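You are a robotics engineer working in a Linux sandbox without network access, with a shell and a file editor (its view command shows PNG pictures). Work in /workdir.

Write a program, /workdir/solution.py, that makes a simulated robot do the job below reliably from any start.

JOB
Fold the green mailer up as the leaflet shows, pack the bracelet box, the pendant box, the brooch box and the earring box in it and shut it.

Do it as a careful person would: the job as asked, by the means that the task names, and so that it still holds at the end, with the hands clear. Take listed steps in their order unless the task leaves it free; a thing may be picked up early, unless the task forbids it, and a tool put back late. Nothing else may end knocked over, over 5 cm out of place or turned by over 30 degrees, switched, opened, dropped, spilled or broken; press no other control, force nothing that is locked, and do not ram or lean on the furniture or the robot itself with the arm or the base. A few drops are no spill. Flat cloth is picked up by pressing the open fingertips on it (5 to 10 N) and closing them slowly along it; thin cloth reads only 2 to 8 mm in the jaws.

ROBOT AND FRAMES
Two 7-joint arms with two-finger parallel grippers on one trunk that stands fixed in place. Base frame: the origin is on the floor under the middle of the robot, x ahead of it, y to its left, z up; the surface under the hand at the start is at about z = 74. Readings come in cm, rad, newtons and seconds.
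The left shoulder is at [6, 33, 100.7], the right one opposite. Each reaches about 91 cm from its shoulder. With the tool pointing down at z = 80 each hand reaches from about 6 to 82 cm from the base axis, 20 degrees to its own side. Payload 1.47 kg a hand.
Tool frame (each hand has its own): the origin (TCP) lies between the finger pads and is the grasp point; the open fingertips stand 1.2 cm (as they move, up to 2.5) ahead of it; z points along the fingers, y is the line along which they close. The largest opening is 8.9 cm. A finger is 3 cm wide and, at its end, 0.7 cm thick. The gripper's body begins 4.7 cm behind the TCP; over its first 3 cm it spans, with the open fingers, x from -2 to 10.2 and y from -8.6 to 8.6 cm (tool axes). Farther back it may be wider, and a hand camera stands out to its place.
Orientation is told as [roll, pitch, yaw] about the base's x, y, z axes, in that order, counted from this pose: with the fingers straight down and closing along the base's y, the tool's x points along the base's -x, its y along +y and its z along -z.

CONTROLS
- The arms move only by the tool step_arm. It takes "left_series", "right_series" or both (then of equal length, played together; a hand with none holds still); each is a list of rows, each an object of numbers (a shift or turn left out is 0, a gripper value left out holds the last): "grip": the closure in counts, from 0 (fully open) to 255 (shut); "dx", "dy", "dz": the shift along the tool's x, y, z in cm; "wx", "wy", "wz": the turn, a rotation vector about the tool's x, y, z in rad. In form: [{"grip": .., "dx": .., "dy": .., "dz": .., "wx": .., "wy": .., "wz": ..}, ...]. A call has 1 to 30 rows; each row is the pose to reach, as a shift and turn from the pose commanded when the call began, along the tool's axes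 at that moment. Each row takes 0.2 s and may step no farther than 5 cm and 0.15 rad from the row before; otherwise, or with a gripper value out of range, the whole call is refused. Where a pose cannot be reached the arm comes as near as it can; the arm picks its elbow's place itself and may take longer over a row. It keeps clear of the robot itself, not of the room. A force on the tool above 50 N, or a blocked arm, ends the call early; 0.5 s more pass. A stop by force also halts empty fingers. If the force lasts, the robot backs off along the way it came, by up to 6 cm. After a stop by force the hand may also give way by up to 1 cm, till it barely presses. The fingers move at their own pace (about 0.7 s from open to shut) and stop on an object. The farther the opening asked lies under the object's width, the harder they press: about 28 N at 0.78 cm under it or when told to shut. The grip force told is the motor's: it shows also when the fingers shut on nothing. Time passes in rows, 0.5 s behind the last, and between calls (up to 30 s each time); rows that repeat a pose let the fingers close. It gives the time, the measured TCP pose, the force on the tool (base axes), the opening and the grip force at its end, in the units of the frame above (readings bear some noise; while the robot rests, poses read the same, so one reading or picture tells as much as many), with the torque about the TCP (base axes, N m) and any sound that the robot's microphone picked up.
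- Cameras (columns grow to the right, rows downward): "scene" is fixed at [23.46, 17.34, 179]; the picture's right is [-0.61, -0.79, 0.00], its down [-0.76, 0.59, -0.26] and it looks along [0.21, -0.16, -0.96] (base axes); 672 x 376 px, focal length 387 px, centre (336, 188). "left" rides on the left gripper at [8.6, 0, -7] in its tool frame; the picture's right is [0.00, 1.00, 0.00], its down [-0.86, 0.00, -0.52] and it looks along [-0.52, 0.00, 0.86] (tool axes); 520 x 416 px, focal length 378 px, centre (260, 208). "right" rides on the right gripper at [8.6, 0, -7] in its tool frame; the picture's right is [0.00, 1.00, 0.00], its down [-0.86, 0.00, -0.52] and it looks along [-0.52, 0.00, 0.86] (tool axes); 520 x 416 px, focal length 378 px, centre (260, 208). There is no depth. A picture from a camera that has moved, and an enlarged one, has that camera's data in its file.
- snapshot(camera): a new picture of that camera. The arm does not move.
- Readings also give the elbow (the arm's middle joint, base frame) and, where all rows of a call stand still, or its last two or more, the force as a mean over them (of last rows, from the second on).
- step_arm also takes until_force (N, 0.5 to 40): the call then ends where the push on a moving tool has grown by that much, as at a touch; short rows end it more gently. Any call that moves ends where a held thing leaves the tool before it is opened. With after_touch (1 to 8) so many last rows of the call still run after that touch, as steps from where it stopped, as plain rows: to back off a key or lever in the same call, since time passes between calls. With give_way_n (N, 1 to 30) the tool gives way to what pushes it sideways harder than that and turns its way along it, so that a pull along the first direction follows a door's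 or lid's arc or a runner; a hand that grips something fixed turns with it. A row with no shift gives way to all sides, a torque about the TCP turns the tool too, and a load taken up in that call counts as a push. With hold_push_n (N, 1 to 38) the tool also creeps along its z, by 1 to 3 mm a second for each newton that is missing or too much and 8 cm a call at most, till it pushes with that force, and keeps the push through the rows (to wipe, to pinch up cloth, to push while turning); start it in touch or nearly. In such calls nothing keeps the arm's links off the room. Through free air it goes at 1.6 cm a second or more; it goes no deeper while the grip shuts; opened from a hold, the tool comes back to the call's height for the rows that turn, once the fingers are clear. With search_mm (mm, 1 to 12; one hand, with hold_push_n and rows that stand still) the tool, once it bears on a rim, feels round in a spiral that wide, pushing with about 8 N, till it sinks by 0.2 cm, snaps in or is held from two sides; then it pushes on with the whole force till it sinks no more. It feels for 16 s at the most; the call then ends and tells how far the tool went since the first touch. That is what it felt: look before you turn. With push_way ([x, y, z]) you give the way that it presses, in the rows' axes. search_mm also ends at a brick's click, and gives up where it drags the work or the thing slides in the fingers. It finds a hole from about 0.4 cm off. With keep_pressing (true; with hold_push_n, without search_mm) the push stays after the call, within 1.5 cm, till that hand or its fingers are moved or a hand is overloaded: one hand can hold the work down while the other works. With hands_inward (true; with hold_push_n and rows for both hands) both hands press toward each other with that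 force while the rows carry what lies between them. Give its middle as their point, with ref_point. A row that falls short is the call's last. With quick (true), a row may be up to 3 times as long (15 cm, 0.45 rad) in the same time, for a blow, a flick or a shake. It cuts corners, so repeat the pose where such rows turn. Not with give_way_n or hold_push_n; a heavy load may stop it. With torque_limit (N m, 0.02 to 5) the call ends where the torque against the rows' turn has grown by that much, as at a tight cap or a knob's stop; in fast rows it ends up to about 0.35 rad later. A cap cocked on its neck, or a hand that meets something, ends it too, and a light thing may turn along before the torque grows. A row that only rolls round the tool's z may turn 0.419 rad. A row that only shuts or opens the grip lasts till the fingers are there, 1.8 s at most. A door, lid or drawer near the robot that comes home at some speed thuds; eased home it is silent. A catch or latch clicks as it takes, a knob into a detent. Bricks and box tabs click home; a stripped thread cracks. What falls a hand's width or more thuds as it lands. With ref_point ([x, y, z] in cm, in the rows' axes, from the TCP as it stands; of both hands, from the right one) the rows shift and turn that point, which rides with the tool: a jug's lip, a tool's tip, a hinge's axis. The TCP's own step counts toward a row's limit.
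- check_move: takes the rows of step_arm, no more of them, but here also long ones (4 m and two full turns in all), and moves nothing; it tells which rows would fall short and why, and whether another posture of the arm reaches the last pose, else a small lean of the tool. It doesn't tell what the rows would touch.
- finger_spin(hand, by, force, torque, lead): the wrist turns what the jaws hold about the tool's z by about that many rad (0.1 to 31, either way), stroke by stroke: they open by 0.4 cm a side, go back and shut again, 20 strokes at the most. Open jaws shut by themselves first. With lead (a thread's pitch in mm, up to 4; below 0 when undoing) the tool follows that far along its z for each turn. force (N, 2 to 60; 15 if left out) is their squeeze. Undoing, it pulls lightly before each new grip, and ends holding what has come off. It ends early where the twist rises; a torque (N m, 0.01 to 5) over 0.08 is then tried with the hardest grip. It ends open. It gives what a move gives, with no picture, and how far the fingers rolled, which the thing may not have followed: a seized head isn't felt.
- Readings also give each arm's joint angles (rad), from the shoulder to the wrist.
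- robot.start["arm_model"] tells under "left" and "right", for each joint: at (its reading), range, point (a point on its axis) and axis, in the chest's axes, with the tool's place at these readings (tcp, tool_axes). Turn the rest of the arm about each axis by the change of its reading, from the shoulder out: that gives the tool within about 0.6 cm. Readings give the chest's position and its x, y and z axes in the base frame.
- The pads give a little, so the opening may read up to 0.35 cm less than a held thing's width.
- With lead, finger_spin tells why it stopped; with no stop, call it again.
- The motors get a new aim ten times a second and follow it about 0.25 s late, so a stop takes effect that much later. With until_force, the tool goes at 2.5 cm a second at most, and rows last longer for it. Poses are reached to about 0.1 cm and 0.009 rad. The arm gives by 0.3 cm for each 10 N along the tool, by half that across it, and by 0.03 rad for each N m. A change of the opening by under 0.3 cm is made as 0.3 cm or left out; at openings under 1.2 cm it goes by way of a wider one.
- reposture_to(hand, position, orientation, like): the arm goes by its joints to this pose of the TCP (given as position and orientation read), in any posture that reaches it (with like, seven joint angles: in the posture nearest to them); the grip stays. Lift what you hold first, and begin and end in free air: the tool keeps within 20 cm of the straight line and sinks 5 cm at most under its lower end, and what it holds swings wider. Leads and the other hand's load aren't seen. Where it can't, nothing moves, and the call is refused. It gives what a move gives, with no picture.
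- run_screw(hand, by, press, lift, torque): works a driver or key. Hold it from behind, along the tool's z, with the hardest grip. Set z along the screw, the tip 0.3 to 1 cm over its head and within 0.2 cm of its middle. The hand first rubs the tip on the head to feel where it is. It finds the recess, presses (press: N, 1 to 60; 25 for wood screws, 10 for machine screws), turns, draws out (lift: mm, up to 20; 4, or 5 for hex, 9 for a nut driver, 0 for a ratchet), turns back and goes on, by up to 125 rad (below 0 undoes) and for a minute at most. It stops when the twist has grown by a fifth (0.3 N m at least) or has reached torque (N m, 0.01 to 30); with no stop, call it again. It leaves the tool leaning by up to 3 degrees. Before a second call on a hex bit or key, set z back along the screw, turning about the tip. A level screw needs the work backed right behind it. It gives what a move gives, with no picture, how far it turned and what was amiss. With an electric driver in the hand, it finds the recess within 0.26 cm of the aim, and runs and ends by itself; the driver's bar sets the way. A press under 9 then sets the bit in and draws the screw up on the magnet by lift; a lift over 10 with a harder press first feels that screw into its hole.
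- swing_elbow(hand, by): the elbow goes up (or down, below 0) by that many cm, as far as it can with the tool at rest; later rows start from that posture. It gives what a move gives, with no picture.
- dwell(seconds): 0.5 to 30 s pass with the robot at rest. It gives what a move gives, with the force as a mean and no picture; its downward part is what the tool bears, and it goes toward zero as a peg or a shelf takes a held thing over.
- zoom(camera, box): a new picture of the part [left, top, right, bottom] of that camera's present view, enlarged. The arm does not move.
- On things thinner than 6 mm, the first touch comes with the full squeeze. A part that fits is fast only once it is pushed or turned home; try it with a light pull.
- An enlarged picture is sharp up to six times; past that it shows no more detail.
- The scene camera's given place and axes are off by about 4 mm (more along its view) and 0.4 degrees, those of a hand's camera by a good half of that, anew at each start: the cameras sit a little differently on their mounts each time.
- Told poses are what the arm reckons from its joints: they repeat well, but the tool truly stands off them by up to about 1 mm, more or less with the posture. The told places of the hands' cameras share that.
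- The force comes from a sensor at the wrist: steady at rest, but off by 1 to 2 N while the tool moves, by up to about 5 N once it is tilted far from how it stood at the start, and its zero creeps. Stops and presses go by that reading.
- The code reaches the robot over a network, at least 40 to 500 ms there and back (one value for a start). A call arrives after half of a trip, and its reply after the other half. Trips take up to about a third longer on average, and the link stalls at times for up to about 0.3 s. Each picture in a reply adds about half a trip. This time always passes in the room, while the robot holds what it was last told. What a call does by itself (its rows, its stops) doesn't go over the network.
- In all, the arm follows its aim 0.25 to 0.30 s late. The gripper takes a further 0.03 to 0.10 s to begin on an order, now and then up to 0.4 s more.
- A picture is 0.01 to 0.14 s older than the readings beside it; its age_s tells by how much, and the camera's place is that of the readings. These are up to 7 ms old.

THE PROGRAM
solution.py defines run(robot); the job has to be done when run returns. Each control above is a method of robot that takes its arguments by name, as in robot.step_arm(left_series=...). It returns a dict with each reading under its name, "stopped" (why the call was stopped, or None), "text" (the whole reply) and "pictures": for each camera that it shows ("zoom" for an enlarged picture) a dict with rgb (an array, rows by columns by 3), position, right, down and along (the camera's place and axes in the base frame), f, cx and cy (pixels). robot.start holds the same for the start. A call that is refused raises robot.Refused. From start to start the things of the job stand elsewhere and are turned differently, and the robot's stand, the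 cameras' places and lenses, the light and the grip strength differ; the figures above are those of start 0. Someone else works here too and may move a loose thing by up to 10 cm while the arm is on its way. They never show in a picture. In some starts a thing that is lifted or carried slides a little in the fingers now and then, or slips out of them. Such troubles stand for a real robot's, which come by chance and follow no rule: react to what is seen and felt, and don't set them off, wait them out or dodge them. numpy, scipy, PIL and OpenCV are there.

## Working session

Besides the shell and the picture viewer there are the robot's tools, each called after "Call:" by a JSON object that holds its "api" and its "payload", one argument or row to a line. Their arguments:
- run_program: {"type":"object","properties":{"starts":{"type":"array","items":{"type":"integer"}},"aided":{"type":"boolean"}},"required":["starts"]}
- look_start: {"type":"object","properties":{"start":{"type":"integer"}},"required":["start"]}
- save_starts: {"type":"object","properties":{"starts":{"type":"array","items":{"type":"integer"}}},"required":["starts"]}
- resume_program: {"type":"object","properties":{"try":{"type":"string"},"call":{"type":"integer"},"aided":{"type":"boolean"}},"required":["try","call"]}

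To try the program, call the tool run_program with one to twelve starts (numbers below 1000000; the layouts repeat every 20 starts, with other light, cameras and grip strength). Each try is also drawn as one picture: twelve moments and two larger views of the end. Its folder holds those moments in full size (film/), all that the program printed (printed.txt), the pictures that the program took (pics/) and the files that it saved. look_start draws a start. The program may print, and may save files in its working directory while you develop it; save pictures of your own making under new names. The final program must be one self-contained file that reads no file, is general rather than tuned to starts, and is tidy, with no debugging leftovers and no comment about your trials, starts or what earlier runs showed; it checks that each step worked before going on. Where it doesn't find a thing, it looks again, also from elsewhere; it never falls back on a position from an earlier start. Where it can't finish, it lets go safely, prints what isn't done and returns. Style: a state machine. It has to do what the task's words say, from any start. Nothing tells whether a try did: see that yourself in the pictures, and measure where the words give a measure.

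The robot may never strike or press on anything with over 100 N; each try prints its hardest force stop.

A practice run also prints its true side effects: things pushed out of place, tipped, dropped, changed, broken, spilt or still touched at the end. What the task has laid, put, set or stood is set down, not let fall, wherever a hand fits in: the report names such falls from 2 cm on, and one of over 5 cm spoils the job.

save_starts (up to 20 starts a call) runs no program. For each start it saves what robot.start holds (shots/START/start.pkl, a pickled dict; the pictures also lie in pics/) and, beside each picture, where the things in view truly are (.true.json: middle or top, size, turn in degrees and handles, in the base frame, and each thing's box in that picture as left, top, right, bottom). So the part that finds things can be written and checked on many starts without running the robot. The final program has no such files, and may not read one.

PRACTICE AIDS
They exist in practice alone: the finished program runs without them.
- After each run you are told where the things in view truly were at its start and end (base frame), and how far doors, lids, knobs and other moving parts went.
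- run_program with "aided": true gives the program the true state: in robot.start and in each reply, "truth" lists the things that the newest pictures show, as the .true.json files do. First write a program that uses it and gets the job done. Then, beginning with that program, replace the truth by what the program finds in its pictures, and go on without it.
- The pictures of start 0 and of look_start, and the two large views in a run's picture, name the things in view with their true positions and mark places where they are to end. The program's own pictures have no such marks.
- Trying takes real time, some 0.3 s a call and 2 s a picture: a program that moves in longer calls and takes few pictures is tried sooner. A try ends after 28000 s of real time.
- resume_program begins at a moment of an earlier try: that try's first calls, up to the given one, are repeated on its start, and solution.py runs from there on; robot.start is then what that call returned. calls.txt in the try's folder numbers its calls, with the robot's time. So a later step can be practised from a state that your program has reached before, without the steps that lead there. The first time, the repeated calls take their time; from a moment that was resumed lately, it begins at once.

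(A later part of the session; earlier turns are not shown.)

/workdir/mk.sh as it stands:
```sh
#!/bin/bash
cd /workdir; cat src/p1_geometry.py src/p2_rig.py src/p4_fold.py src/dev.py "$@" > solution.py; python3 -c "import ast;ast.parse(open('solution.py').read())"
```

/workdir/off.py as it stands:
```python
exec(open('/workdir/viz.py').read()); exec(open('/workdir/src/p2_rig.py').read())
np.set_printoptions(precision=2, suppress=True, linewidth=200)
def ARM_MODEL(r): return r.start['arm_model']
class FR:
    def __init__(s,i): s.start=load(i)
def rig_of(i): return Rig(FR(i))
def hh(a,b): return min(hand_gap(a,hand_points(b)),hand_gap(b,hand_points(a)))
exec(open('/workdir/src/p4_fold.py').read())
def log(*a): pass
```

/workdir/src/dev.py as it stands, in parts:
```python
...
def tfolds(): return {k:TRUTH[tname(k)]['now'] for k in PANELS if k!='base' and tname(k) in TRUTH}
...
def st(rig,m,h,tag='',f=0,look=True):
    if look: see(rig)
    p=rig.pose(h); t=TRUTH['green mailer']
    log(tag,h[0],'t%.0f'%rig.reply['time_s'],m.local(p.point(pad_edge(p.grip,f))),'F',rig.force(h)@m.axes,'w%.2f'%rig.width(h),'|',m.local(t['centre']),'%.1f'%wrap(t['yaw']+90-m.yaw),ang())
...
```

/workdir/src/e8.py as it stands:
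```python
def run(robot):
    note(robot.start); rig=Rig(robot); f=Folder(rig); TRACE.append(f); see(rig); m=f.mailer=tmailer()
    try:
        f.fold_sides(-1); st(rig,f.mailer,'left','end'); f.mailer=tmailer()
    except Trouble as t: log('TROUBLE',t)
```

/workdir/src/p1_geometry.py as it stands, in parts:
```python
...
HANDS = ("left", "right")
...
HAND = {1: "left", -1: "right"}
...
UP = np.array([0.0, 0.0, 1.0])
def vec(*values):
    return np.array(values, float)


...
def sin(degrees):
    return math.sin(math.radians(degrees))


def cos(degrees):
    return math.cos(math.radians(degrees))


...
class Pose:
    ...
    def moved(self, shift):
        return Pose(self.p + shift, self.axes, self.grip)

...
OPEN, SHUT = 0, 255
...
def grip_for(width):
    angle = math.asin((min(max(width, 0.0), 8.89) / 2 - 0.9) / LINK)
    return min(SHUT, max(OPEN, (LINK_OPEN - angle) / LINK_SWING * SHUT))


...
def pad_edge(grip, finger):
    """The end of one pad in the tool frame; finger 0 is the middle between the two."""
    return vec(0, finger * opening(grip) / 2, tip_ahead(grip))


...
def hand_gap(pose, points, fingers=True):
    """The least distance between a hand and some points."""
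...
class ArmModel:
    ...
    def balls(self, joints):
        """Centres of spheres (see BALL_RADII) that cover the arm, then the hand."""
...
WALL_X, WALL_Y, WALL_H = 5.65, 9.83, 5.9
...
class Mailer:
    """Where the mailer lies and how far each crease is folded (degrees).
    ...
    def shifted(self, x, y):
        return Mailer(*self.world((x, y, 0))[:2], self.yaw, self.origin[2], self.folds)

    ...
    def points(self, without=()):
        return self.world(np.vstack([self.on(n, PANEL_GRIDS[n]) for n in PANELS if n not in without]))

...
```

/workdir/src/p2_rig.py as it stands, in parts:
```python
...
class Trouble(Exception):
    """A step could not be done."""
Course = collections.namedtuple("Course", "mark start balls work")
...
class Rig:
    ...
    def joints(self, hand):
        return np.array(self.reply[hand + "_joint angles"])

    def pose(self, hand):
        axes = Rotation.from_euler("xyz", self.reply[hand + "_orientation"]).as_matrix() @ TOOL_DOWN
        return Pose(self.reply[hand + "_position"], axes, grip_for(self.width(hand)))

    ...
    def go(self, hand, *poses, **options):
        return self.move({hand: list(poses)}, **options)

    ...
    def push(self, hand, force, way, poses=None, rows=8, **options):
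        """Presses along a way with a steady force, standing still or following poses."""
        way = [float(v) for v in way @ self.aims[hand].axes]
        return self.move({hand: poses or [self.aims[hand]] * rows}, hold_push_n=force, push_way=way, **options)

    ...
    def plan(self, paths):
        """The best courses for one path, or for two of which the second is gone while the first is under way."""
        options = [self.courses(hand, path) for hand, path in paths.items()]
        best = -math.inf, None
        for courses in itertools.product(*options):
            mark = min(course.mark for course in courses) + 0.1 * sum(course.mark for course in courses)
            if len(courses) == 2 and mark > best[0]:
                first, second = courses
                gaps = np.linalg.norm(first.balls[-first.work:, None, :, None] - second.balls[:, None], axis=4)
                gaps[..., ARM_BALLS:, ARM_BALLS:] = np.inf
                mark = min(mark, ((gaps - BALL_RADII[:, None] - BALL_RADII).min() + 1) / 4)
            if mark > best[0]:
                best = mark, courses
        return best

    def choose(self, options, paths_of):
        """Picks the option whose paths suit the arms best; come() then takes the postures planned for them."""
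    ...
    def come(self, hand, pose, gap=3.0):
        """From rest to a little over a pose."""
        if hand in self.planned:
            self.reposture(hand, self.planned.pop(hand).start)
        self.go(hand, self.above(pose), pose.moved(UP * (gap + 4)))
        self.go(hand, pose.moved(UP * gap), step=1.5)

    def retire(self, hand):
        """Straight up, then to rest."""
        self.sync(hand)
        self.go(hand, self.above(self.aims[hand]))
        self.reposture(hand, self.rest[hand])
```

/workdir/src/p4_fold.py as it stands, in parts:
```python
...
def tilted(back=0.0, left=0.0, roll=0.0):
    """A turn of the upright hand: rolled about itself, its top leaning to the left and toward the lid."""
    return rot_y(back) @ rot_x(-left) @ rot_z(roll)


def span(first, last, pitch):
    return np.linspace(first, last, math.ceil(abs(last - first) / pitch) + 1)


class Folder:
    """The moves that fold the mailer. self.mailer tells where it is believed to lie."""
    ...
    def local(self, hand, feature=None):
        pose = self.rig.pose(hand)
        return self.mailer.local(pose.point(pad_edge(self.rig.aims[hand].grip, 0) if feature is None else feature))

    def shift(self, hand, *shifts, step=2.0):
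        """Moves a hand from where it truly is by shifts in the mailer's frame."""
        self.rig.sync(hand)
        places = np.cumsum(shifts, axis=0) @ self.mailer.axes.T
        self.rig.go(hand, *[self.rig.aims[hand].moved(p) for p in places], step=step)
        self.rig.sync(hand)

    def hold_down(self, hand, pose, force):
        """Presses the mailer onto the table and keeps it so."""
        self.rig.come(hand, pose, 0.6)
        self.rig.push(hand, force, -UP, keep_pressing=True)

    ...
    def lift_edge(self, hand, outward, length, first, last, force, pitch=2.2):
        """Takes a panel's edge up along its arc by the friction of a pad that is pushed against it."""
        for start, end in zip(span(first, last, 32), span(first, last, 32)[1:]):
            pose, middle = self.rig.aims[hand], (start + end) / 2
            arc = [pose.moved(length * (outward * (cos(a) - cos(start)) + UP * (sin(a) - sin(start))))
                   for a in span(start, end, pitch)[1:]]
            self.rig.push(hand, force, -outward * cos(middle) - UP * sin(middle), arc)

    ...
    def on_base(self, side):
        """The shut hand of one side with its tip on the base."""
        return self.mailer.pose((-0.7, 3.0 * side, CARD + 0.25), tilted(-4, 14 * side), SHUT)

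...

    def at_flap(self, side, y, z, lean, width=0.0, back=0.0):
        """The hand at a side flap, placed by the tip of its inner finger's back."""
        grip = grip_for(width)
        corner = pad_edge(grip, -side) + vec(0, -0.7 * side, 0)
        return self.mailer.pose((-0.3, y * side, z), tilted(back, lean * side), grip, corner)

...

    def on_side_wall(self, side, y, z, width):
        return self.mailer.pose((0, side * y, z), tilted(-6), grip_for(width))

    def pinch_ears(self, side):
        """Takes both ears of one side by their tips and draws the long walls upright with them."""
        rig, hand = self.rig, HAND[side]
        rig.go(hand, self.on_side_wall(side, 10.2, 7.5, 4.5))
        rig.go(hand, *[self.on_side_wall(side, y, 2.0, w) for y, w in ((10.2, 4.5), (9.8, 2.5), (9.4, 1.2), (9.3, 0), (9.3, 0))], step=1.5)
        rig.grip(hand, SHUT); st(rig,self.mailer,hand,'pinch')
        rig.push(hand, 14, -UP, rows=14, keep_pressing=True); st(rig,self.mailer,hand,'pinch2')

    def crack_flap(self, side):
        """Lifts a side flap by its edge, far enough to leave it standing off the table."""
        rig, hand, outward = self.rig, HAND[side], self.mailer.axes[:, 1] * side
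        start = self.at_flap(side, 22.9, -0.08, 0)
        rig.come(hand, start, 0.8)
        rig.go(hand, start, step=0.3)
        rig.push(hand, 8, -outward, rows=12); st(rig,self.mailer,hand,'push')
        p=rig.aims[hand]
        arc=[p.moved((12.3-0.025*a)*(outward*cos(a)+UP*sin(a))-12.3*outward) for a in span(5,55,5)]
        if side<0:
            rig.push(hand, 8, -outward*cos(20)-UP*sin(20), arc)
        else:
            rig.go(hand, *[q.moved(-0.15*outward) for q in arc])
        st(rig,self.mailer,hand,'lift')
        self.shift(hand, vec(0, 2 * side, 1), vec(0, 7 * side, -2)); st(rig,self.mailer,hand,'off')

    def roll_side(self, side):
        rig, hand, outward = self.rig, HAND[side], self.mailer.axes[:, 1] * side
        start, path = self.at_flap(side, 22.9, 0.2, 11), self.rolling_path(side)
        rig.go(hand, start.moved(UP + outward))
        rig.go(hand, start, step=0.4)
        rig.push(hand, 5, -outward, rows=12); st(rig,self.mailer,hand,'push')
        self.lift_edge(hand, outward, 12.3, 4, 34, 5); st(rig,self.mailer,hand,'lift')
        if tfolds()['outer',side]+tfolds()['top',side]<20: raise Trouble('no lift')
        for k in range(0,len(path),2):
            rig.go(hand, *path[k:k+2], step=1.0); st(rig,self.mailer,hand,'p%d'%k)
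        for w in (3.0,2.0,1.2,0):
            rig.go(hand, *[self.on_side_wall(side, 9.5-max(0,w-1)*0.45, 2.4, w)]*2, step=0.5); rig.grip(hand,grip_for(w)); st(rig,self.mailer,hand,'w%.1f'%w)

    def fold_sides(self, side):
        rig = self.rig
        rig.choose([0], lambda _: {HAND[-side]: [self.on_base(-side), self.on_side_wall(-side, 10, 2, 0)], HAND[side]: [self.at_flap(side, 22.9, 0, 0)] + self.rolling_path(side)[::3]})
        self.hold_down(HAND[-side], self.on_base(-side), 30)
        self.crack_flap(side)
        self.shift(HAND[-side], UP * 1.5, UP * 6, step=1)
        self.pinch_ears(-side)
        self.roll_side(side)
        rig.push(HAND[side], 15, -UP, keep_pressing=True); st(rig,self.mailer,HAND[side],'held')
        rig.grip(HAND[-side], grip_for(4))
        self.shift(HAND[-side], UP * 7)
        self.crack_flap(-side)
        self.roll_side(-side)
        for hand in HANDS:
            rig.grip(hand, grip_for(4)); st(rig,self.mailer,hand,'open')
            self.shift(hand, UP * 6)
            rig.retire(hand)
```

Call:
{"api": "resume_program", "payload": {
  "try": "runs/035_start13",
  "call": 166,
  "aided": true
}}

```text
start 13: the program ran to its end; ended at 304 s after 28 calls; force stops 0; side effects: mailer left front ear is still touched; mailer left back ear is still touched; picture: runs/039_start13/film.png
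truly, at the start (base frame, cm): green mailer middle [43.3, -3.0, 74.1], turned -85.0 degrees; bracelet box middle [55.6, 29.5, 74.8], turned 41.0 degrees; green mailer inside top [43.7, -3.0, 74.3], turned -85.0 degrees; pendant box middle [77.2, -25.9, 74.8], turned 49.0 degrees; brooch box middle [50.8, -37.5, 74.8], turned -171.0 degrees; earring box middle [34.5, 28.8, 74.8], turned -2.0 degrees; green mailer left inner wall middle [41.5, 16.2, 74.1], turned to 0.0 degrees (shut 90.0, open 0.0); green mailer left wall top middle [41.8, 13.0, 74.1], turned to 0.0 degrees (shut 90.0, open 0.0); green mailer right wall top middle [44.8, -19.0, 74.1], turned to 0.0 degrees (shut 90.0, open 0.0); green mailer right outer wall middle [44.5, -15.7, 74.1], turned to -0.0 degrees (shut 90.0, open 0.0); green mailer right inner wall middle [45.1, -22.2, 74.1], turned to 0.0 degrees (shut 90.0, open 0.0); green mailer left back ear middle [50.6, 9.7, 74.1], turned to 0.0 degrees (shut 90.0, open 0.0); green mailer right front ear middle [36.0, -15.7, 74.1], turned to -0.0 degrees (shut 90.0, open 0.0); green mailer left outer wall middle [42.1, 9.7, 74.1], turned to -0.0 degrees (shut 90.0, open 0.0); green mailer right back ear middle [52.9, -14.1, 74.1], turned to 0.0 degrees (shut 90.0, open 0.0); green mailer left lid wing middle [59.3, 9.4, 74.1], turned to 0.0 degrees (shut 90.0, open 0.0)
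truly, at the end (base frame, cm): green mailer middle [40.3, -1.7, 74.1], turned -91.0 degrees; bracelet box middle [55.6, 29.5, 74.8], turned 41.0 degrees; green mailer inside top [40.7, -1.7, 74.3], turned -91.0 degrees; pendant box middle [77.2, -25.9, 74.8], turned 49.0 degrees; brooch box middle [50.8, -37.5, 74.8], turned -171.0 degrees; earring box middle [34.5, 28.8, 74.8], turned -2.0 degrees; green mailer left front ear middle [37.4, 7.9, 76.9], turned to 90.4 degrees (shut 90.0, open 0.0); green mailer left back ear middle [43.5, 7.7, 76.9], turned to 90.4 degrees (shut 90.0, open 0.0); green mailer left outer wall middle [40.6, 11.1, 74.2], turned to 0.0 degrees (shut 90.0, open 0.0); green mailer right inner wall middle [39.8, -20.9, 74.9], turned to 4.1 degrees (shut 90.0, open 0.0); green mailer left wall top middle [40.6, 14.4, 74.2], turned to -0.0 degrees (shut 90.0, open 0.0); green mailer right wall top middle [39.9, -17.8, 74.2], turned to 7.6 degrees (shut 90.0, open 0.0); green mailer left lid wing middle [45.6, 9.1, 85.6], turned to 0.1 degrees (shut 90.0, open 0.0); green mailer right outer wall middle [40.0, -14.5, 74.2], turned to 0.3 degrees (shut 90.0, open 0.0); green mailer left inner wall middle [40.7, 17.6, 74.2], turned to -0.0 degrees (shut 90.0, open 0.0); green mailer front wall middle [34.7, -1.6, 77.1], turned to 92.4 degrees (shut 90.0, open 0.0)
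truly, parts that move: green mailer left inner wall turns from 90 (shut) to 0 (open) degrees: 0 at the start, 0 to 0 on the way, -0 at the end; green mailer left wall top turns from 90 (shut) to 0 (open) degrees: 0 at the start, 0 to 0 on the way, -0 at the end; green mailer right wall top turns from 90 (shut) to 0 (open) degrees: 0 at the start, -0.1 to 7.6 on the way, 7.6 at the end; green mailer right outer wall turns from 90 (shut) to 0 (open) degrees: -0 at the start, -0 to 0.3 on the way, 0.3 at the end; green mailer right inner wall turns from 90 (shut) to 0 (open) degrees: 0 at the start, 0 to 4.1 on the way, 4.1 at the end; green mailer left back ear turns from 90 (shut) to 0 (open) degrees: 0 at the start, 0 to 90.4 on the way, 90.4 at the end; green mailer right front ear turns from 90 (shut) to 0 (open) degrees: -0 at the start, -0 to 76.7 on the way, 76.7 at the end; green mailer left outer wall turns from 90 (shut) to 0 (open) degrees: -0 at the start, -0 to -0 on the way, 0 at the end
```

```bash
cd /workdir && d=$(ls -d runs/*|tail -1); cat $d/log.txt
```

```text
  option 0 0.7
push r t279 [ -0.22 -22.71  -0.01] F [ 0.04 -7.8   2.1 ] w0.00 | [ 0.1 -0.1  0.1] 0.0 fr=79.2 ba=80.9 Lfe=76.6 Lbe=72.7 Rfe~76.7 Rbe~72.4
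lift r t282 [ -0.34 -15.17   8.6 ] F [-0.81  0.29 -0.2 ] w0.00 | [ 0.1 -0.1  0.1] 0.0 fr=79.2 ba=80.9 Lfe=76.6 Lbe=72.7 Rfe=76.7 Rbe=72.4 Rt=6.2
off r t284 [ -0.35 -24.19   7.59] F [-0.51  0.69 -0.1 ] w0.00 | [ 0.1 -0.1  0.1] 0.0 fr=79.2 ba=80.9 Lfe=76.6 Lbe=72.7 Rfe=76.7 Rbe~72.4 Rt=6.2 Ri=2.7
pinch l t291 [-0.02  9.17  1.98] F [0.48 1.01 2.7 ] w0.32 | [ 0.11 -0.3   0.2 ] 0.0 fr=78.8 ba=80.3 Lfe=90.2 Lbe=90.1 Rfe~76.7 Rbe~72.4 Rt=6.2 Ri=2.7
pinch2 l t294 [0.02 9.14 0.79] F [-0.93  1.58  7.2 ] w0.32 | [ 0.11 -0.3   0.1 ] 0.0 fr=92.0 ba=92.4 Lfe=90.3 Lbe=90.3 Rfe~76.7 Rbe~72.4 Rt=6.2 Ri=2.7
push r t300 [ -0.34 -23.39   0.09] F [-0.61 -5.21  1.2 ] w0.00 | [ 0.11 -0.3   0.2 ] 0.0 fr=92.3 ba=92.3 Lfe=90.4 Lbe=90.3 Rfe~76.7 Rbe~72.4 Rt=5.7 Ri=3.2
lift r t304 [ -0.35 -19.3    5.5 ] F [-1.01  0.28 -0.2 ] w0.00 | [ 0.11 -0.3   0.1 ] 0.0 fr=92.4 ba=92.3 Lfe=90.4 Lbe=90.4 Rfe~76.7 Rbe~72.4 Rt=7.6 Ri=4.1
TROUBLE no lift
```

```bash
cd /workdir && python3 - <<'E'
s=open('src/p4_fold.py').read()
a=s.index("    def at_flap(self"); b=s.index("    def on_side_wall")
s=s[:a]+'''    def at_flap(self, side, y, z, lean, width=8.9, back=0.0, finger=1):
        """The hand at a side flap, placed by the pad of its outer (1) or inner (-1) finger."""
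        grip = grip_for(width)
        return self.mailer.pose((0, y * side, z), tilted(back, lean * side), grip, pad_edge(grip, finger * side))

    def rolling_path(self, side):
        path = [self.at_flap(side, WALL_Y + r * cos(a), 0.15 + r * sin(a), 25, width, -a / 20)
                for a, r, width in ((45, 10.8, 7.5), (55, 10.3, 6), (70, 10, 4.5), (85, 10, 3), (100, 10.2, 3))]
        return path + [self.at_flap(side, 9.3 - r * sin(a), 6.3 + r * cos(a), lean, width, -5, finger) for a, r, lean, width, finger in
                       ((35, 4.2, 25, 3, 1), (60, 4.0, 20, 3, 1), (80, 3.8, 14, 3, 1), (82, 3.7, 12, 1.5, 1), (82, 3.7, 12, 0, 1),
                        (76, 3.7, 8, 1.5, -1), (76, 3.7, 8, 3.5, -1), (76, 3.7, 8, 5.5, -1), (92, 3.7, 8, 5.5, -1),
                        (110, 3.8, 6, 5.3, -1), (127, 4.1, 3, 4.6, -1), (142, 4.7, 0, 3.7, -1))]

'''+s[b:]
a=s.index("    def crack_flap(self"); b=s.index("        if tfolds()['outer',side]+")
s=s[:a]+'''    def crack_flap(self, side):
        """Lifts a side flap by its edge, far enough to leave it standing off the table."""
        rig, hand, outward = self.rig, HAND[side], self.mailer.axes[:, 1] * side
        start = self.at_flap(side, 22.9, -0.08, 3.5)
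        rig.come(hand, start, 0.8)
        rig.go(hand, start, step=0.3)
        rig.push(hand, 10, -outward, rows=12); st(rig,self.mailer,hand,'push',side)
        p=rig.aims[hand]
        arc=[p.moved((12.3-0.02*a)*(outward*cos(a)+UP*sin(a))-12.3*outward) for a in span(4,44,4)]
        rig.push(hand, 10, -outward*cos(20)-UP*sin(20), arc); st(rig,self.mailer,hand,'lift',side)
        self.shift(hand, vec(0, 5.5 * side, 0)); st(rig,self.mailer,hand,'off',side)

    def roll_side(self, side):
        rig, hand, outward = self.rig, HAND[side], self.mailer.axes[:, 1] * side
        start, path = self.at_flap(side, 22.8, 0.2, 20), self.rolling_path(side)
        rig.go(hand, start.moved(UP * 2 + outward))
        rig.go(hand, start, step=0.5)
        rig.push(hand, 4, -outward, rows=12); st(rig,self.mailer,hand,'push',side)
        self.lift_edge(hand, outward, 12.3, 5, 37, 4, 3); st(rig,self.mailer,hand,'lift',side)
'''+s[b:]
s=s.replace("for w in (3.0,2.0,1.2,0):","for w in (2.5,1.5,0):")
s=s.replace("[self.at_flap(side, 22.9, 0, 0)]","[self.at_flap(side, 22.9, 0, 3.5)]")
open('src/p4_fold.py','w').write(s)
E
./mk.sh src/e8.py; cat > t2.py <<'E'
exec(open('off.py').read())
rig=rig_of(13); f=Folder(rig); f.mailer=Mailer(41,-1.5,-2,74,{'front':92,'back':92})
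for s in (1,):
    h=f.on_side_wall(-s,9.2,0.8,0)
    print('roll',np.array([hh(h,p) for p in f.rolling_path(s)]))
    print(hand_gap(h,f.mailer.points(without=('base',('outer',-s),('front ear',-s),('back ear',-s)))), np.array([hand_gap(p,f.mailer.points(without=('base',('outer',s),('top',s),('inner',s),('front ear',s),('back ear',s)))) for p in f.rolling_path(s)]))
E
python3 t2.py
```

```text
roll [4.   4.   4.   4.   4.   4.   4.   3.46 4.   4.   4.   4.   4.   4.   4.   4.   4.  ]
0.7517424673012465 [3.64 3.8  3.49 3.07 1.58 0.46 0.3  0.36 0.38 0.35 0.34 0.34 0.35 0.34 0.41 0.46 0.51]
```

Call:
{"api": "resume_program", "payload": {
  "try": "runs/035_start13",
  "call": 166,
  "aided": true
}}

```text
start 13: the program ran to its end; ended at 344 s after 69 calls; force stops 0; side effects: mailer right front ear is still touched; picture: runs/040_start13/film.png
truly, at the start (base frame, cm): green mailer middle [43.3, -3.0, 74.1], turned -85.0 degrees; bracelet box middle [55.6, 29.5, 74.8], turned 41.0 degrees; green mailer inside top [43.7, -3.0, 74.3], turned -85.0 degrees; pendant box middle [77.2, -25.9, 74.8], turned 49.0 degrees; brooch box middle [50.8, -37.5, 74.8], turned -171.0 degrees; earring box middle [34.5, 28.8, 74.8], turned -2.0 degrees; green mailer left inner wall middle [41.5, 16.2, 74.1], turned to 0.0 degrees (shut 90.0, open 0.0); green mailer left wall top middle [41.8, 13.0, 74.1], turned to 0.0 degrees (shut 90.0, open 0.0); green mailer right wall top middle [44.8, -19.0, 74.1], turned to 0.0 degrees (shut 90.0, open 0.0); green mailer right outer wall middle [44.5, -15.7, 74.1], turned to -0.0 degrees (shut 90.0, open 0.0); green mailer right inner wall middle [45.1, -22.2, 74.1], turned to 0.0 degrees (shut 90.0, open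 0.0); green mailer left back ear middle [50.6, 9.7, 74.1], turned to 0.0 degrees (shut 90.0, open 0.0); green mailer right front ear middle [36.0, -15.7, 74.1], turned to -0.0 degrees (shut 90.0, open 0.0); green mailer left outer wall middle [42.1, 9.7, 74.1], turned to -0.0 degrees (shut 90.0, open 0.0); green mailer right back ear middle [52.9, -14.1, 74.1], turned to 0.0 degrees (shut 90.0, open 0.0); green mailer left lid wing middle [59.3, 9.4, 74.1], turned to 0.0 degrees (shut 90.0, open 0.0)
truly, at the end (base frame, cm): green mailer middle [40.7, -1.6, 74.2], turned -92.0 degrees; bracelet box middle [55.6, 29.5, 74.8], turned 41.0 degrees; green mailer inside top [41.1, -1.6, 74.3], turned -92.0 degrees; pendant box middle [77.2, -25.9, 74.8], turned 49.0 degrees; brooch box middle [50.8, -37.5, 74.8], turned -171.0 degrees; earring box middle [34.5, 28.8, 74.8], turned -2.0 degrees; green mailer right front ear middle [37.4, -11.0, 76.9], turned to 90.8 degrees (shut 90.0, open 0.0); green mailer right back ear middle [43.9, -12.1, 77.1], turned to 68.9 degrees (shut 90.0, open 0.0); green mailer left inner wall middle [41.3, 17.7, 74.6], turned to 4.8 degrees (shut 90.0, open 0.0); green mailer right outer wall middle [40.3, -14.4, 74.2], turned to 0.0 degrees (shut 90.0, open 0.0); green mailer left wall top middle [41.2, 14.5, 74.2], turned to 3.3 degrees (shut 90.0, open 0.0); green mailer right wall top middle [40.2, -17.7, 74.3], turned to 22.4 degrees (shut 90.0, open 0.0); green mailer left outer wall middle [41.1, 11.2, 74.2], turned to 0.0 degrees (shut 90.0, open 0.0); green mailer right lid wing middle [46.7, -12.7, 85.6], turned to 0.0 degrees (shut 90.0, open 0.0); green mailer right inner wall middle [40.1, -20.5, 75.8], turned to 6.8 degrees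 (shut 90.0, open 0.0); green mailer left front ear middle [37.9, 8.5, 76.9], turned to 76.6 degrees (shut 90.0, open 0.0)
truly, parts that move: green mailer left inner wall turns from 90 (shut) to 0 (open) degrees: 0 at the start, 0 to 4.8 on the way, 4.8 at the end; green mailer left wall top turns from 90 (shut) to 0 (open) degrees: 0 at the start, 0 to 3.3 on the way, 3.3 at the end; green mailer right wall top turns from 90 (shut) to 0 (open) degrees: 0 at the start, -0.1 to 43 on the way, 22.4 at the end; green mailer right outer wall turns from 90 (shut) to 0 (open) degrees: -0 at the start, -0 to 1.3 on the way, 0 at the end; green mailer right inner wall turns from 90 (shut) to 0 (open) degrees: 0 at the start, 0 to 22.9 on the way, 6.8 at the end; green mailer left back ear turns from 90 (shut) to 0 (open) degrees: 0 at the start, 0 to 90.3 on the way, 72.7 at the end; green mailer right front ear turns from 90 (shut) to 0 (open) degrees: -0 at the start, -0 to 95.4 on the way, 90.8 at the end; green mailer left outer wall turns from 90 (shut) to 0 (open) degrees: -0 at the start, -0 to 1.4 on the way, 0 at the end
```

```bash
cd /workdir && d=$(ls -d runs/*|tail -1); cat $d/log.txt
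```

```text
  option 0 0.55
push r t279 [ -0.09 -22.07   0.02] F [-1.43 -9.83  3.6 ] w8.93 | [ 0.1 -0.1  0.1] 0.0 fr=79.2 ba=80.9 Lfe=76.6 Lbe=72.7 Rfe=76.7 Rbe=72.4
lift r t282 [ -0.07 -16.08   7.47] F [-1.11  0.48  0.  ] w8.90 | [ 0.1 -0.1  0.1] 0.0 fr=79.1 ba=80.9 Lfe=76.6 Lbe=72.7 Rfe=76.7 Rbe=72.4 Rt=3.7
off r t284 [ -0.08 -21.6    7.44] F [-0.61  0.59 -0.1 ] w8.90 | [ 0.1 -0.1  0.1] 0.0 fr=79.1 ba=80.9 Lfe=76.6 Lbe=72.7 Rfe=76.7 Rbe=72.4 Rt=3.7 Ri=5.1
pinch l t291 [-0.06  9.14  2.07] F [0.4  0.11 1.6 ] w0.32 | [ 0.01 -0.4   0.2 ] -1.0 fr=78.5 ba=79.6 Lfe=89.1 Lbe=88.7 Rfe=76.6 Rbe=72.3 Rt=3.7 Ri=5.1
pinch2 l t294 [0.01 9.08 1.26] F [-2.53  1.56  9.8 ] w0.32 | [ 0.01 -0.4   0.2 ] -1.0 fr=87.7 ba=87.7 Lfe=90.1 Lbe=89.8 Rfe=76.6 Rbe=72.3 Rt=3.7 Ri=5.1
push r t300 [  0.02 -22.09   0.21] F [-1.25 -2.92  1.  ] w8.90 | [ 0.01 -0.4   0.2 ] -1.0 fr=92.3 ba=92.3 Lfe=89.9 Lbe=89.7 Rfe=76.5 Rbe=72.3 Rt=4.3 Ri=5.7
lift r t303 [ -0.   -18.6    6.17] F [-0.38 -1.11 -1.4 ] w8.90 | [ 0.11 -0.4   0.4 ] 0.0 fr~92.3 ba~92.3 Lfe=90.4 Lbe=90.3 Rfe=76.6 Rbe=72.3 Rt=43.0 Ri=22.9
p0 r t304 [ -0.03 -12.96   9.83] F [-0.8   0.09 -0.2 ] w5.73 | [ 0.11 -0.4   0.2 ] 0.0 fr=92.4 ba=92.3 Lfe=90.2 Lbe=90.1 Rfe=76.5 Rbe=72.3 Rt~43.0 Ri~22.9
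p2 r t306 [-0.01 -9.27 10.78] F [-0.81  0.39  0.2 ] w2.72 | [ 0.11 -0.4   0.2 ] 0.0 fr=92.4 ba=92.3 Lfe=90.2 Lbe=90.1 Rfe=76.5 Rbe=72.3 Rt~43.0 Ri~22.9
p4 r t308 [-0.08 -5.52 10.36] F [-0.41  0.39 -0.4 ] w2.72 | [ 0.11 -0.4   0.2 ] 0.0 fr=92.4 ba=92.3 Lfe=90.2 Lbe=90.1 Rfe=76.5 Rbe~72.3 Rt~43.0 Ri~22.9
p6 r t309 [ 0.01 -4.11  7.25] F [-0.41  0.39  0.5 ] w2.72 | [ 0.21 -0.4   0.2 ] 0.0 fr=92.4 ba=92.4 Lfe=90.2 Lbe=90.1 Rfe=76.5 Rbe=72.3 Rt~43.0 Ri~22.9
p8 r t310 [ 0.05 -5.59  6.84] F [-0.7  -0.11  0.  ] w0.00 | [ 0.21 -0.4   0.2 ] 0.0 fr=92.4 ba=92.3 Lfe=90.2 Lbe=90.1 Rfe=76.5 Rbe=72.3 Rt~43.0 Ri~22.9
p10 r t311 [ 0.08 -7.43  6.89] F [-0.8   0.09  0.2 ] w3.20 | [ 0.21 -0.4   0.2 ] 0.0 fr=92.3 ba=92.3 Lfe=90.2 Lbe=90.1 Rfe=76.5 Rbe=72.3 Rt~43.0 Ri~22.9
p12 r t313 [ 0.11 -8.34  5.69] F [-0.5   0.19  0.4 ] w5.18 | [ 0.21 -0.4   0.2 ] 0.0 fr=92.3 ba=92.3 Lfe=90.2 Lbe=90.1 Rfe=76.5 Rbe=72.3 Rt~43.0 Ri~22.9
p14 r t314 [ 0.1  -8.29  3.64] F [-0.82  0.89 -0.1 ] w4.29 | [ 0.21 -0.4   0.2 ] 0.0 fr=92.4 ba=92.3 Lfe=90.2 Lbe=90.2 Rfe=86.1 Rbe=68.9 Rt=22.4 Ri~22.9
p16 r t316 [ 0.07 -8.39  2.57] F [-1.07 -1.72  0.7 ] w3.46 | [ 0.21 -0.4   0.2 ] 0.0 fr=92.4 ba=92.3 Lfe=90.2 Lbe=90.1 Rfe=89.2 Rbe=68.9 Rt=22.4 Ri~22.9
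w2.5 r t318 [ 0.06 -8.82  2.46] F [-1.01  0.48 -0.3 ] w2.24 | [ 0.21 -0.4   0.2 ] 0.0 fr=92.4 ba=92.3 Lfe=90.2 Lbe=90.1 Rfe=95.3 Rbe=68.9 Rt=22.4 Ri~22.9
w1.5 r t320 [ 0.04 -9.24  2.44] F [-0.9   0.18  0.2 ] w1.25 | [ 0.21 -0.4   0.2 ] 0.0 fr=92.3 ba=92.3 Lfe=90.2 Lbe=90.2 Rfe=95.3 Rbe=68.9 Rt=22.4 Ri~22.9
w0.0 r t321 [ 0.06 -9.69  2.43] F [-1.15 -2.82  1.8 ] w0.32 | [ 0.21 -0.4   0.1 ] 0.0 fr=92.3 ba=92.3 Lfe=90.2 Lbe=90.2 Rfe=91.9 Rbe=68.9 Rt=22.4 Ri=6.8
held r t324 [ 0.06 -9.7   2.42] F [-6.83 -3.82 16.1 ] w0.32 | [ 0.21 -0.4   0.1 ] 0.0 fr=92.3 ba=92.3 Lfe=90.2 Lbe=90.2 Rfe=91.8 Rbe=68.9 Rt=22.4 Ri=6.8
push l t335 [ 0.12 22.05  0.03] F [-0.55  8.69  4.3 ] w8.93 | [ 0.51 -0.29  0.1 ] -1.0 fr=92.3 ba=87.1 Lfe=90.0 Lbe=72.7 Rfe=91.5 Rbe=68.9 Rt=22.4 Ri~6.8
lift l t338 [ 0.04 16.69  7.62] F [-0.31  0.39  0.1 ] w8.90 | [ 0.51 -0.39  0.1 ] -1.0 fr=92.3 ba=87.1 Lfe=90.0 Lbe=72.7 Lt=3.3 Rfe=91.5 Rbe=68.9 Rt=22.4 Ri~6.8
off l t340 [-0.01 22.19  7.61] F [-0.01  0.3  -0.1 ] w8.90 | [ 0.51 -0.39  0.1 ] -1.0 fr=92.3 ba=87.1 Lfe~90.0 Lbe~72.7 Lt=3.3 Li=4.8 Rfe=91.5 Rbe=68.9 Rt=22.4 Ri=6.8
   STOP step_arm stopped in row 3 (left hand): the arm was blocked (forearm on something outside); the commanded pose is now th
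TROUBLE stopped in row 3 (left hand): the arm was blocked (forearm on something outside)
```

```bash
cd /workdir && python3 - <<'E'
s=open('src/p4_fold.py').read()
a=s.index("        path = [self.at_flap(side, WALL_Y + r"); b=s.index("        return path + [self.at_flap(side, 9.3")
s=s[:a]+'''        path = [self.at_flap(side, y, z, lean) for y, z, lean in
                ((22.0, 0.3, 22), (21.8, 1.2, 26), (21.4, 2.1, 30), (20.6, 2.5, 33), (19.2, 2.8, 33))]
        path += [self.at_flap(side, WALL_Y + r * cos(a), 0.15 + r * sin(a), lean, width, -a / 20) for a, r, lean, width in
                 ((22, 8.6, 33, 8.9), (34, 8.5, 31, 8.9), (46, 8.5, 28, 8.9), (58, 8.6, 25, 8), (70, 8.8, 25, 7), (85, 9.1, 25, 6),
                  (100, 9.5, 25, 4.5))]
'''+s[b:]
s=s.replace("((35, 4.2, 25, 3, 1), (60, 4.0, 20, 3, 1)","((40, 3.7, 25, 3.5, 1), (60, 3.8, 20, 3, 1)")
a=s.index("    def roll_side(self"); b=s.index("        for w in (2.5,1.5,0)")
s=s[:a]+'''    def roll_side(self, side):
        rig, hand, outward = self.rig, HAND[side], self.mailer.axes[:, 1] * side
        start = self.at_flap(side, 22.8, 0.22, 22)
        rig.go(hand, start.moved(UP * 2 + outward))
        rig.go(hand, start, step=0.5)
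        rig.push(hand, 4, -outward, rows=12); st(rig,self.mailer,hand,'push',side)
        self.mailer = self.mailer.shifted(0, self.local(hand, pad_edge(OPEN, side))[1] - 21.95 * side)
        path = self.rolling_path(side)[1:]
        for k in range(0,len(path),2):
            rig.go(hand, *path[k:k+2], step=1.0); st(rig,self.mailer,hand,'p%d'%k,side)
            if k==8 and tfolds()['outer',side]<20: raise Trouble('no lift')
'''+s[b:]
s=s.replace("(9.4, 1.2), (9.3, 0), (9.3, 0))","(9.5, 1.2), (9.45, 0), (9.45, 0))")
a=s.index("    def fold_sides(self")
s=s[:a]+'''    def flap_paths(self, side):
        return [self.at_flap(side, 22.9, 0, 3.5), self.at_flap(side, 16, 8, 3.5), self.at_flap(side, 24, 2, 22)] + self.rolling_path(side)[3::3]

    def fold_sides(self, side):
        rig = self.rig
        rig.choose([0], lambda _: {HAND[-side]: [self.on_base(-side), self.on_side_wall(-side, 10, 2, 0)], HAND[side]: self.flap_paths(side)})
        self.hold_down(HAND[-side], self.on_base(-side), 30)
        self.crack_flap(side)
        self.shift(HAND[-side], UP * 1.5, UP * 6, step=1)
        self.pinch_ears(-side)
        self.roll_side(side)
        rig.push(HAND[side], 15, -UP, keep_pressing=True); st(rig,self.mailer,HAND[side],'held')
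        rig.grip(HAND[-side], grip_for(4))
        self.shift(HAND[-side], UP * 7)
        rig.retire(HAND[-side])
        rig.choose([0], lambda _: {HAND[-side]: self.flap_paths(-side)})
        self.crack_flap(-side)
        self.roll_side(-side)
        for hand in HANDS:
            rig.grip(hand, grip_for(4)); st(rig,self.mailer,hand,'open')
            self.shift(hand, UP * 6)
            rig.retire(hand)
'''
open('src/p4_fold.py','w').write(s)
s=open('src/p2_rig.py').read()
s=s.replace('''        best = -math.inf, None
        for courses in itertools.product(*options):
            mark = min(course.mark for course in courses) + 0.1 * sum(course.mark for course in courses)
            if len(courses) == 2 and mark > best[0]:
                first, second = courses
''','''        for hand in set(HANDS) - set(paths):
            options.insert(0, [Course(1.0, None, self.arms[hand].balls(self.joints(hand))[None], 1)])
        best = -math.inf, None
        for courses in itertools.product(*options):
            mark = min(course.mark for course in courses) + 0.1 * sum(course.mark for course in courses)
            if mark > best[0]:
                first, second = courses
''').replace("                best = mark, courses\n","                best = mark, courses[-len(paths):]\n")
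open('src/p2_rig.py','w').write(s)
E
./mk.sh src/e8.py
```

```text
(no output)
```

Call:
{"api": "resume_program", "payload": {
  "try": "runs/035_start13",
  "call": 166,
  "aided": true
}}

```text
start 13: the program ran to its end; ended at 308 s after 36 calls; force stops 0; side effects: mailer left front ear is still touched; mailer left back ear is still touched; picture: runs/041_start13/film.png
truly, at the start (base frame, cm): green mailer middle [43.3, -3.0, 74.1], turned -85.0 degrees; bracelet box middle [55.6, 29.5, 74.8], turned 41.0 degrees; green mailer inside top [43.7, -3.0, 74.3], turned -85.0 degrees; pendant box middle [77.2, -25.9, 74.8], turned 49.0 degrees; brooch box middle [50.8, -37.5, 74.8], turned -171.0 degrees; earring box middle [34.5, 28.8, 74.8], turned -2.0 degrees; green mailer left inner wall middle [41.5, 16.2, 74.1], turned to 0.0 degrees (shut 90.0, open 0.0); green mailer left wall top middle [41.8, 13.0, 74.1], turned to 0.0 degrees (shut 90.0, open 0.0); green mailer right wall top middle [44.8, -19.0, 74.1], turned to 0.0 degrees (shut 90.0, open 0.0); green mailer right outer wall middle [44.5, -15.7, 74.1], turned to -0.0 degrees (shut 90.0, open 0.0); green mailer right inner wall middle [45.1, -22.2, 74.1], turned to 0.0 degrees (shut 90.0, open 0.0); green mailer left back ear middle [50.6, 9.7, 74.1], turned to 0.0 degrees (shut 90.0, open 0.0); green mailer right front ear middle [36.0, -15.7, 74.1], turned to -0.0 degrees (shut 90.0, open 0.0); green mailer left outer wall middle [42.1, 9.7, 74.1], turned to -0.0 degrees (shut 90.0, open 0.0); green mailer right back ear middle [52.9, -14.1, 74.1], turned to 0.0 degrees (shut 90.0, open 0.0); green mailer left lid wing middle [59.3, 9.4, 74.1], turned to 0.0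 degrees (shut 90.0, open 0.0)
truly, at the end (base frame, cm): green mailer middle [40.3, -1.6, 74.1], turned -92.0 degrees; bracelet box middle [55.6, 29.5, 74.8], turned 41.0 degrees; green mailer inside top [40.7, -1.6, 74.3], turned -92.0 degrees; pendant box middle [77.2, -25.9, 74.8], turned 49.0 degrees; brooch box middle [50.8, -37.5, 74.8], turned -171.0 degrees; earring box middle [34.5, 28.8, 74.8], turned -2.0 degrees; green mailer left front ear middle [37.5, 7.9, 76.9], turned to 90.1 degrees (shut 90.0, open 0.0); green mailer left back ear middle [43.6, 7.8, 76.9], turned to 89.9 degrees (shut 90.0, open 0.0); green mailer left outer wall middle [40.6, 11.2, 74.2], turned to 0.9 degrees (shut 90.0, open 0.0); green mailer right lid wing middle [45.1, -12.6, 85.6], turned to 0.0 degrees (shut 90.0, open 0.0); green mailer left wall top middle [40.7, 14.5, 74.2], turned to -0.0 degrees (shut 90.0, open 0.0); green mailer lid middle [45.4, -1.8, 85.5], turned to 0.9 degrees (shut 90.0, open 0.0); green mailer left lid wing middle [45.7, 9.1, 85.6], turned to 0.1 degrees (shut 90.0, open 0.0); green mailer right front ear middle [36.9, -11.6, 76.9], turned to 76.5 degrees (shut 90.0, open 0.0); green mailer left inner wall middle [40.8, 17.7, 74.3], turned to -0.0 degrees (shut 90.0, open 0.0); green mailer right back ear middle [43.2, -12.0, 76.9], turned to 72.3 degrees (shut 90.0, open 0.0)
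truly, parts that move: green mailer left inner wall turns from 90 (shut) to 0 (open) degrees: 0 at the start, 0 to 0 on the way, -0 at the end; green mailer left wall top turns from 90 (shut) to 0 (open) degrees: 0 at the start, 0 to 0 on the way, -0 at the end; green mailer right wall top turns from 90 (shut) to 0 (open) degrees: 0 at the start, -0.1 to 61.8 on the way, 61.8 at the end; green mailer right outer wall turns from 90 (shut) to 0 (open) degrees: -0 at the start, -0 to 1 on the way, 0.4 at the end; green mailer right inner wall turns from 90 (shut) to 0 (open) degrees: 0 at the start, 0 to 23 on the way, 21.2 at the end; green mailer left back ear turns from 90 (shut) to 0 (open) degrees: 0 at the start, 0 to 90 on the way, 89.9 at the end; green mailer right front ear turns from 90 (shut) to 0 (open) degrees: -0 at the start, -0 to 76.7 on the way, 76.5 at the end; green mailer left outer wall turns from 90 (shut) to 0 (open) degrees: -0 at the start, -0 to 1 on the way, 0.9 at the end
```

```bash
cd /workdir && d=$(ls -d runs/*|tail -1); cat $d/log.txt | sed 's/ [LR][fb]e[=~]7[0-9.]*//g'
```

```text
  option 0 0.55
push r t280 [ -0.07 -22.09   0.03] F [-0.43 -9.81  3.  ] w8.93 | [ 0.1 -0.1  0.1] 0.0 fr=79.2 ba=80.9
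lift r t282 [ -0.12 -16.12   7.48] F [-0.5   0.19  0.1 ] w8.90 | [ 0.1 -0.1  0.1] 0.0 fr=79.1 ba=80.9 Rt=3.9
off r t284 [ -0.14 -21.6    7.43] F [-0.61  0.59  0.2 ] w8.90 | [ 0.1 -0.1  0.1] 0.0 fr=79.1 ba=80.9 Rt=3.9 Ri=4.6
pinch l t291 [0.   9.33 2.13] F [-0.2  0.1  2.6] w0.32 | [ 0.  -0.2  0.1] -1.0 fr=79.0 ba=80.2 Lfe=89.1 Lbe=88.7 Rt=3.9 Ri=4.6
pinch2 l t295 [0.1  9.21 1.5 ] F [-2.03  1.76 10.4 ] w0.32 | [ 0.  -0.2  0.1] -1.0 fr=86.0 ba=86.0 Lfe=90.3 Lbe=90.0 Rt=3.9 Ri=4.6
push r t301 [  0.03 -21.7    0.23] F [-0.86 -2.32  0.1 ] w8.90 | [ 0.  -0.2  0.1] -1.0 fr=92.3 ba=92.3 Lfe=89.9 Lbe=89.7 Rt=6.4 Ri=6.9
p0 r t302 [  0.   -21.29   2.1 ] F [-0.38 -1.31  0.  ] w8.90 | [ 0.1  -0.45  0.2 ] -1.0 fr=92.3 ba=92.3 Lfe=89.9 Lbe=89.7 Rt=14.2 Ri=14.2
p2 r t304 [  0.02 -19.11   2.81] F [-0.68 -1.31 -0.5 ] w8.90 | [ 0.1  -0.45  0.2 ] -1.0 fr=92.3 ba=92.3 Lfe=90.1 Lbe=90.0 Rt=26.0 Ri=23.0
p4 r t305 [ -0.01 -16.86   4.9 ] F [-0.67 -1.71 -1.1 ] w8.90 | [ 0.1  -0.45  0.3 ] -1.0 fr=92.2 ba=92.3 Lfe=90.1 Lbe=90.0 Rt=61.8 Ri=21.2
p6 r t306 [ -0.   -14.18   7.46] F [-0.81  0.29 -0.2 ] w7.81 | [ 0.1  -0.45  0.1 ] -1.0 fr=92.3 ba=92.3 Lfe=90.1 Lbe=89.9 Rt~61.8 Ri~21.2
p8 r t308 [ -0.04 -10.34   9.23] F [-0.8  -0.21 -0.1 ] w5.70 | [ 0.1  -0.45  0.1 ] -1.0 fr=92.3 ba=92.3 Lfe=90.1 Lbe=89.9 Rt~61.8 Ri~21.2
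TROUBLE no lift
```

```bash
cd /workdir && python3 - <<'E'
s=open('src/p4_fold.py').read()
s=s.replace("        rig.push(hand, 14, -UP, rows=14, keep_pressing=True); st(rig,self.mailer,hand,'pinch2')\n","")
s=s.replace("    def roll_side(self, side):","    def roll_side(self, side, pinched):")
s=s.replace("raise Trouble('no lift')\n        for w in","raise Trouble('no lift')\n            if k==10 and pinched: rig.push(HAND[-side], 14, -UP, rows=20, keep_pressing=True); st(rig,self.mailer,HAND[-side],'pinch2')\n        for w in")
s=s.replace("self.roll_side(side)","self.roll_side(side, True)").replace("self.roll_side(-side)","self.roll_side(-side, False)")
open('src/p4_fold.py','w').write(s)
E
./mk.sh src/e8.py
```

```text
(no output)
```

Call:
{"api": "resume_program", "payload": {
  "try": "runs/035_start13",
  "call": 166,
  "aided": true
}}

```text
start 13: the program ran to its end; ended at 364 s after 90 calls; force stops 0; side effects: mailer right inner is still touched; picture: runs/042_start13/film.png
truly, at the start (base frame, cm): green mailer middle [43.3, -3.0, 74.1], turned -85.0 degrees; bracelet box middle [55.6, 29.5, 74.8], turned 41.0 degrees; green mailer inside top [43.7, -3.0, 74.3], turned -85.0 degrees; pendant box middle [77.2, -25.9, 74.8], turned 49.0 degrees; brooch box middle [50.8, -37.5, 74.8], turned -171.0 degrees; earring box middle [34.5, 28.8, 74.8], turned -2.0 degrees; green mailer left inner wall middle [41.5, 16.2, 74.1], turned to 0.0 degrees (shut 90.0, open 0.0); green mailer left wall top middle [41.8, 13.0, 74.1], turned to 0.0 degrees (shut 90.0, open 0.0); green mailer right wall top middle [44.8, -19.0, 74.1], turned to 0.0 degrees (shut 90.0, open 0.0); green mailer right outer wall middle [44.5, -15.7, 74.1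], turned to -0.0 degrees (shut 90.0, open 0.0); green mailer right inner wall middle [45.1, -22.2, 74.1], turned to 0.0 degrees (shut 90.0, open 0.0); green mailer left back ear middle [50.6, 9.7, 74.1], turned to 0.0 degrees (shut 90.0, open 0.0); green mailer right front ear middle [36.0, -15.7, 74.1], turned to -0.0 degrees (shut 90.0, open 0.0); green mailer left outer wall middle [42.1, 9.7, 74.1], turned to -0.0 degrees (shut 90.0, open 0.0); green mailer right back ear middle [52.9, -14.1, 74.1], turned to 0.0 degrees (shut 90.0, open 0.0); green mailer left lid wing middle [59.3, 9.4, 74.1], turned to 0.0 degrees (shut 90.0, open 0.0)
truly, at the end (base frame, cm): green mailer middle [40.3, -2.6, 74.1], turned -92.0 degrees; bracelet box middle [55.6, 29.5, 74.8], turned 41.0 degrees; green mailer inside top [40.7, -2.6, 74.3], turned -92.0 degrees; pendant box middle [77.2, -25.9, 74.8], turned 49.0 degrees; brooch box middle [50.8, -37.5, 74.8], turned -171.0 degrees; earring box middle [34.5, 28.8, 74.8], turned -2.0 degrees; green mailer right inner wall middle [40.0, -12.6, 80.0], turned to 15.7 degrees (shut 90.0, open 0.0); green mailer right front ear middle [36.6, -12.3, 77.1], turned to 84.0 degrees (shut 90.0, open 0.0); green mailer right outer wall middle [39.9, -14.2, 76.5], turned to 53.0 degrees (shut 90.0, open 0.0); green mailer right wall top middle [39.9, -15.7, 79.0], turned to 96.2 degrees (shut 90.0, open 0.0); green mailer left lid wing middle [47.0, 8.0, 85.6], turned to 0.1 degrees (shut 90.0, open 0.0); green mailer left front ear middle [37.2, 7.6, 77.1], turned to 76.5 degrees (shut 90.0, open 0.0); green mailer right lid wing middle [46.4, -13.7, 85.6], turned to -1.4 degrees (shut 90.0, open 0.0); green mailer front wall middle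 [34.5, -2.4, 77.1], turned to 86.1 degrees (shut 90.0, open 0.0); green mailer left back ear middle [44.1, 7.5, 77.1], turned to 72.7 degrees (shut 90.0, open 0.0); green mailer back wall middle [46.1, -2.8, 77.1], turned to 86.3 degrees (shut 90.0, open 0.0)
truly, parts that move: green mailer left inner wall turns from 90 (shut) to 0 (open) degrees: 0 at the start, 0 to 0.8 on the way, 0.8 at the end; green mailer left wall top turns from 90 (shut) to 0 (open) degrees: 0 at the start, 0 to 0.7 on the way, 0.7 at the end; green mailer right wall top turns from 90 (shut) to 0 (open) degrees: 0 at the start, -0.1 to 98.4 on the way, 96.2 at the end; green mailer right outer wall turns from 90 (shut) to 0 (open) degrees: -0 at the start, -0 to 91.2 on the way, 53 at the end; green mailer right inner wall turns from 90 (shut) to 0 (open) degrees: 0 at the start, 0 to 24.4 on the way, 15.7 at the end; green mailer left back ear turns from 90 (shut) to 0 (open) degrees: 0 at the start, 0 to 92.6 on the way, 72.7 at the end; green mailer right front ear turns from 90 (shut) to 0 (open) degrees: -0 at the start, -0 to 94.9 on the way, 84 at the end; green mailer left outer wall turns from 90 (shut) to 0 (open) degrees: -0 at the start, -0 to 1 on the way, 0.1 at the end
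```

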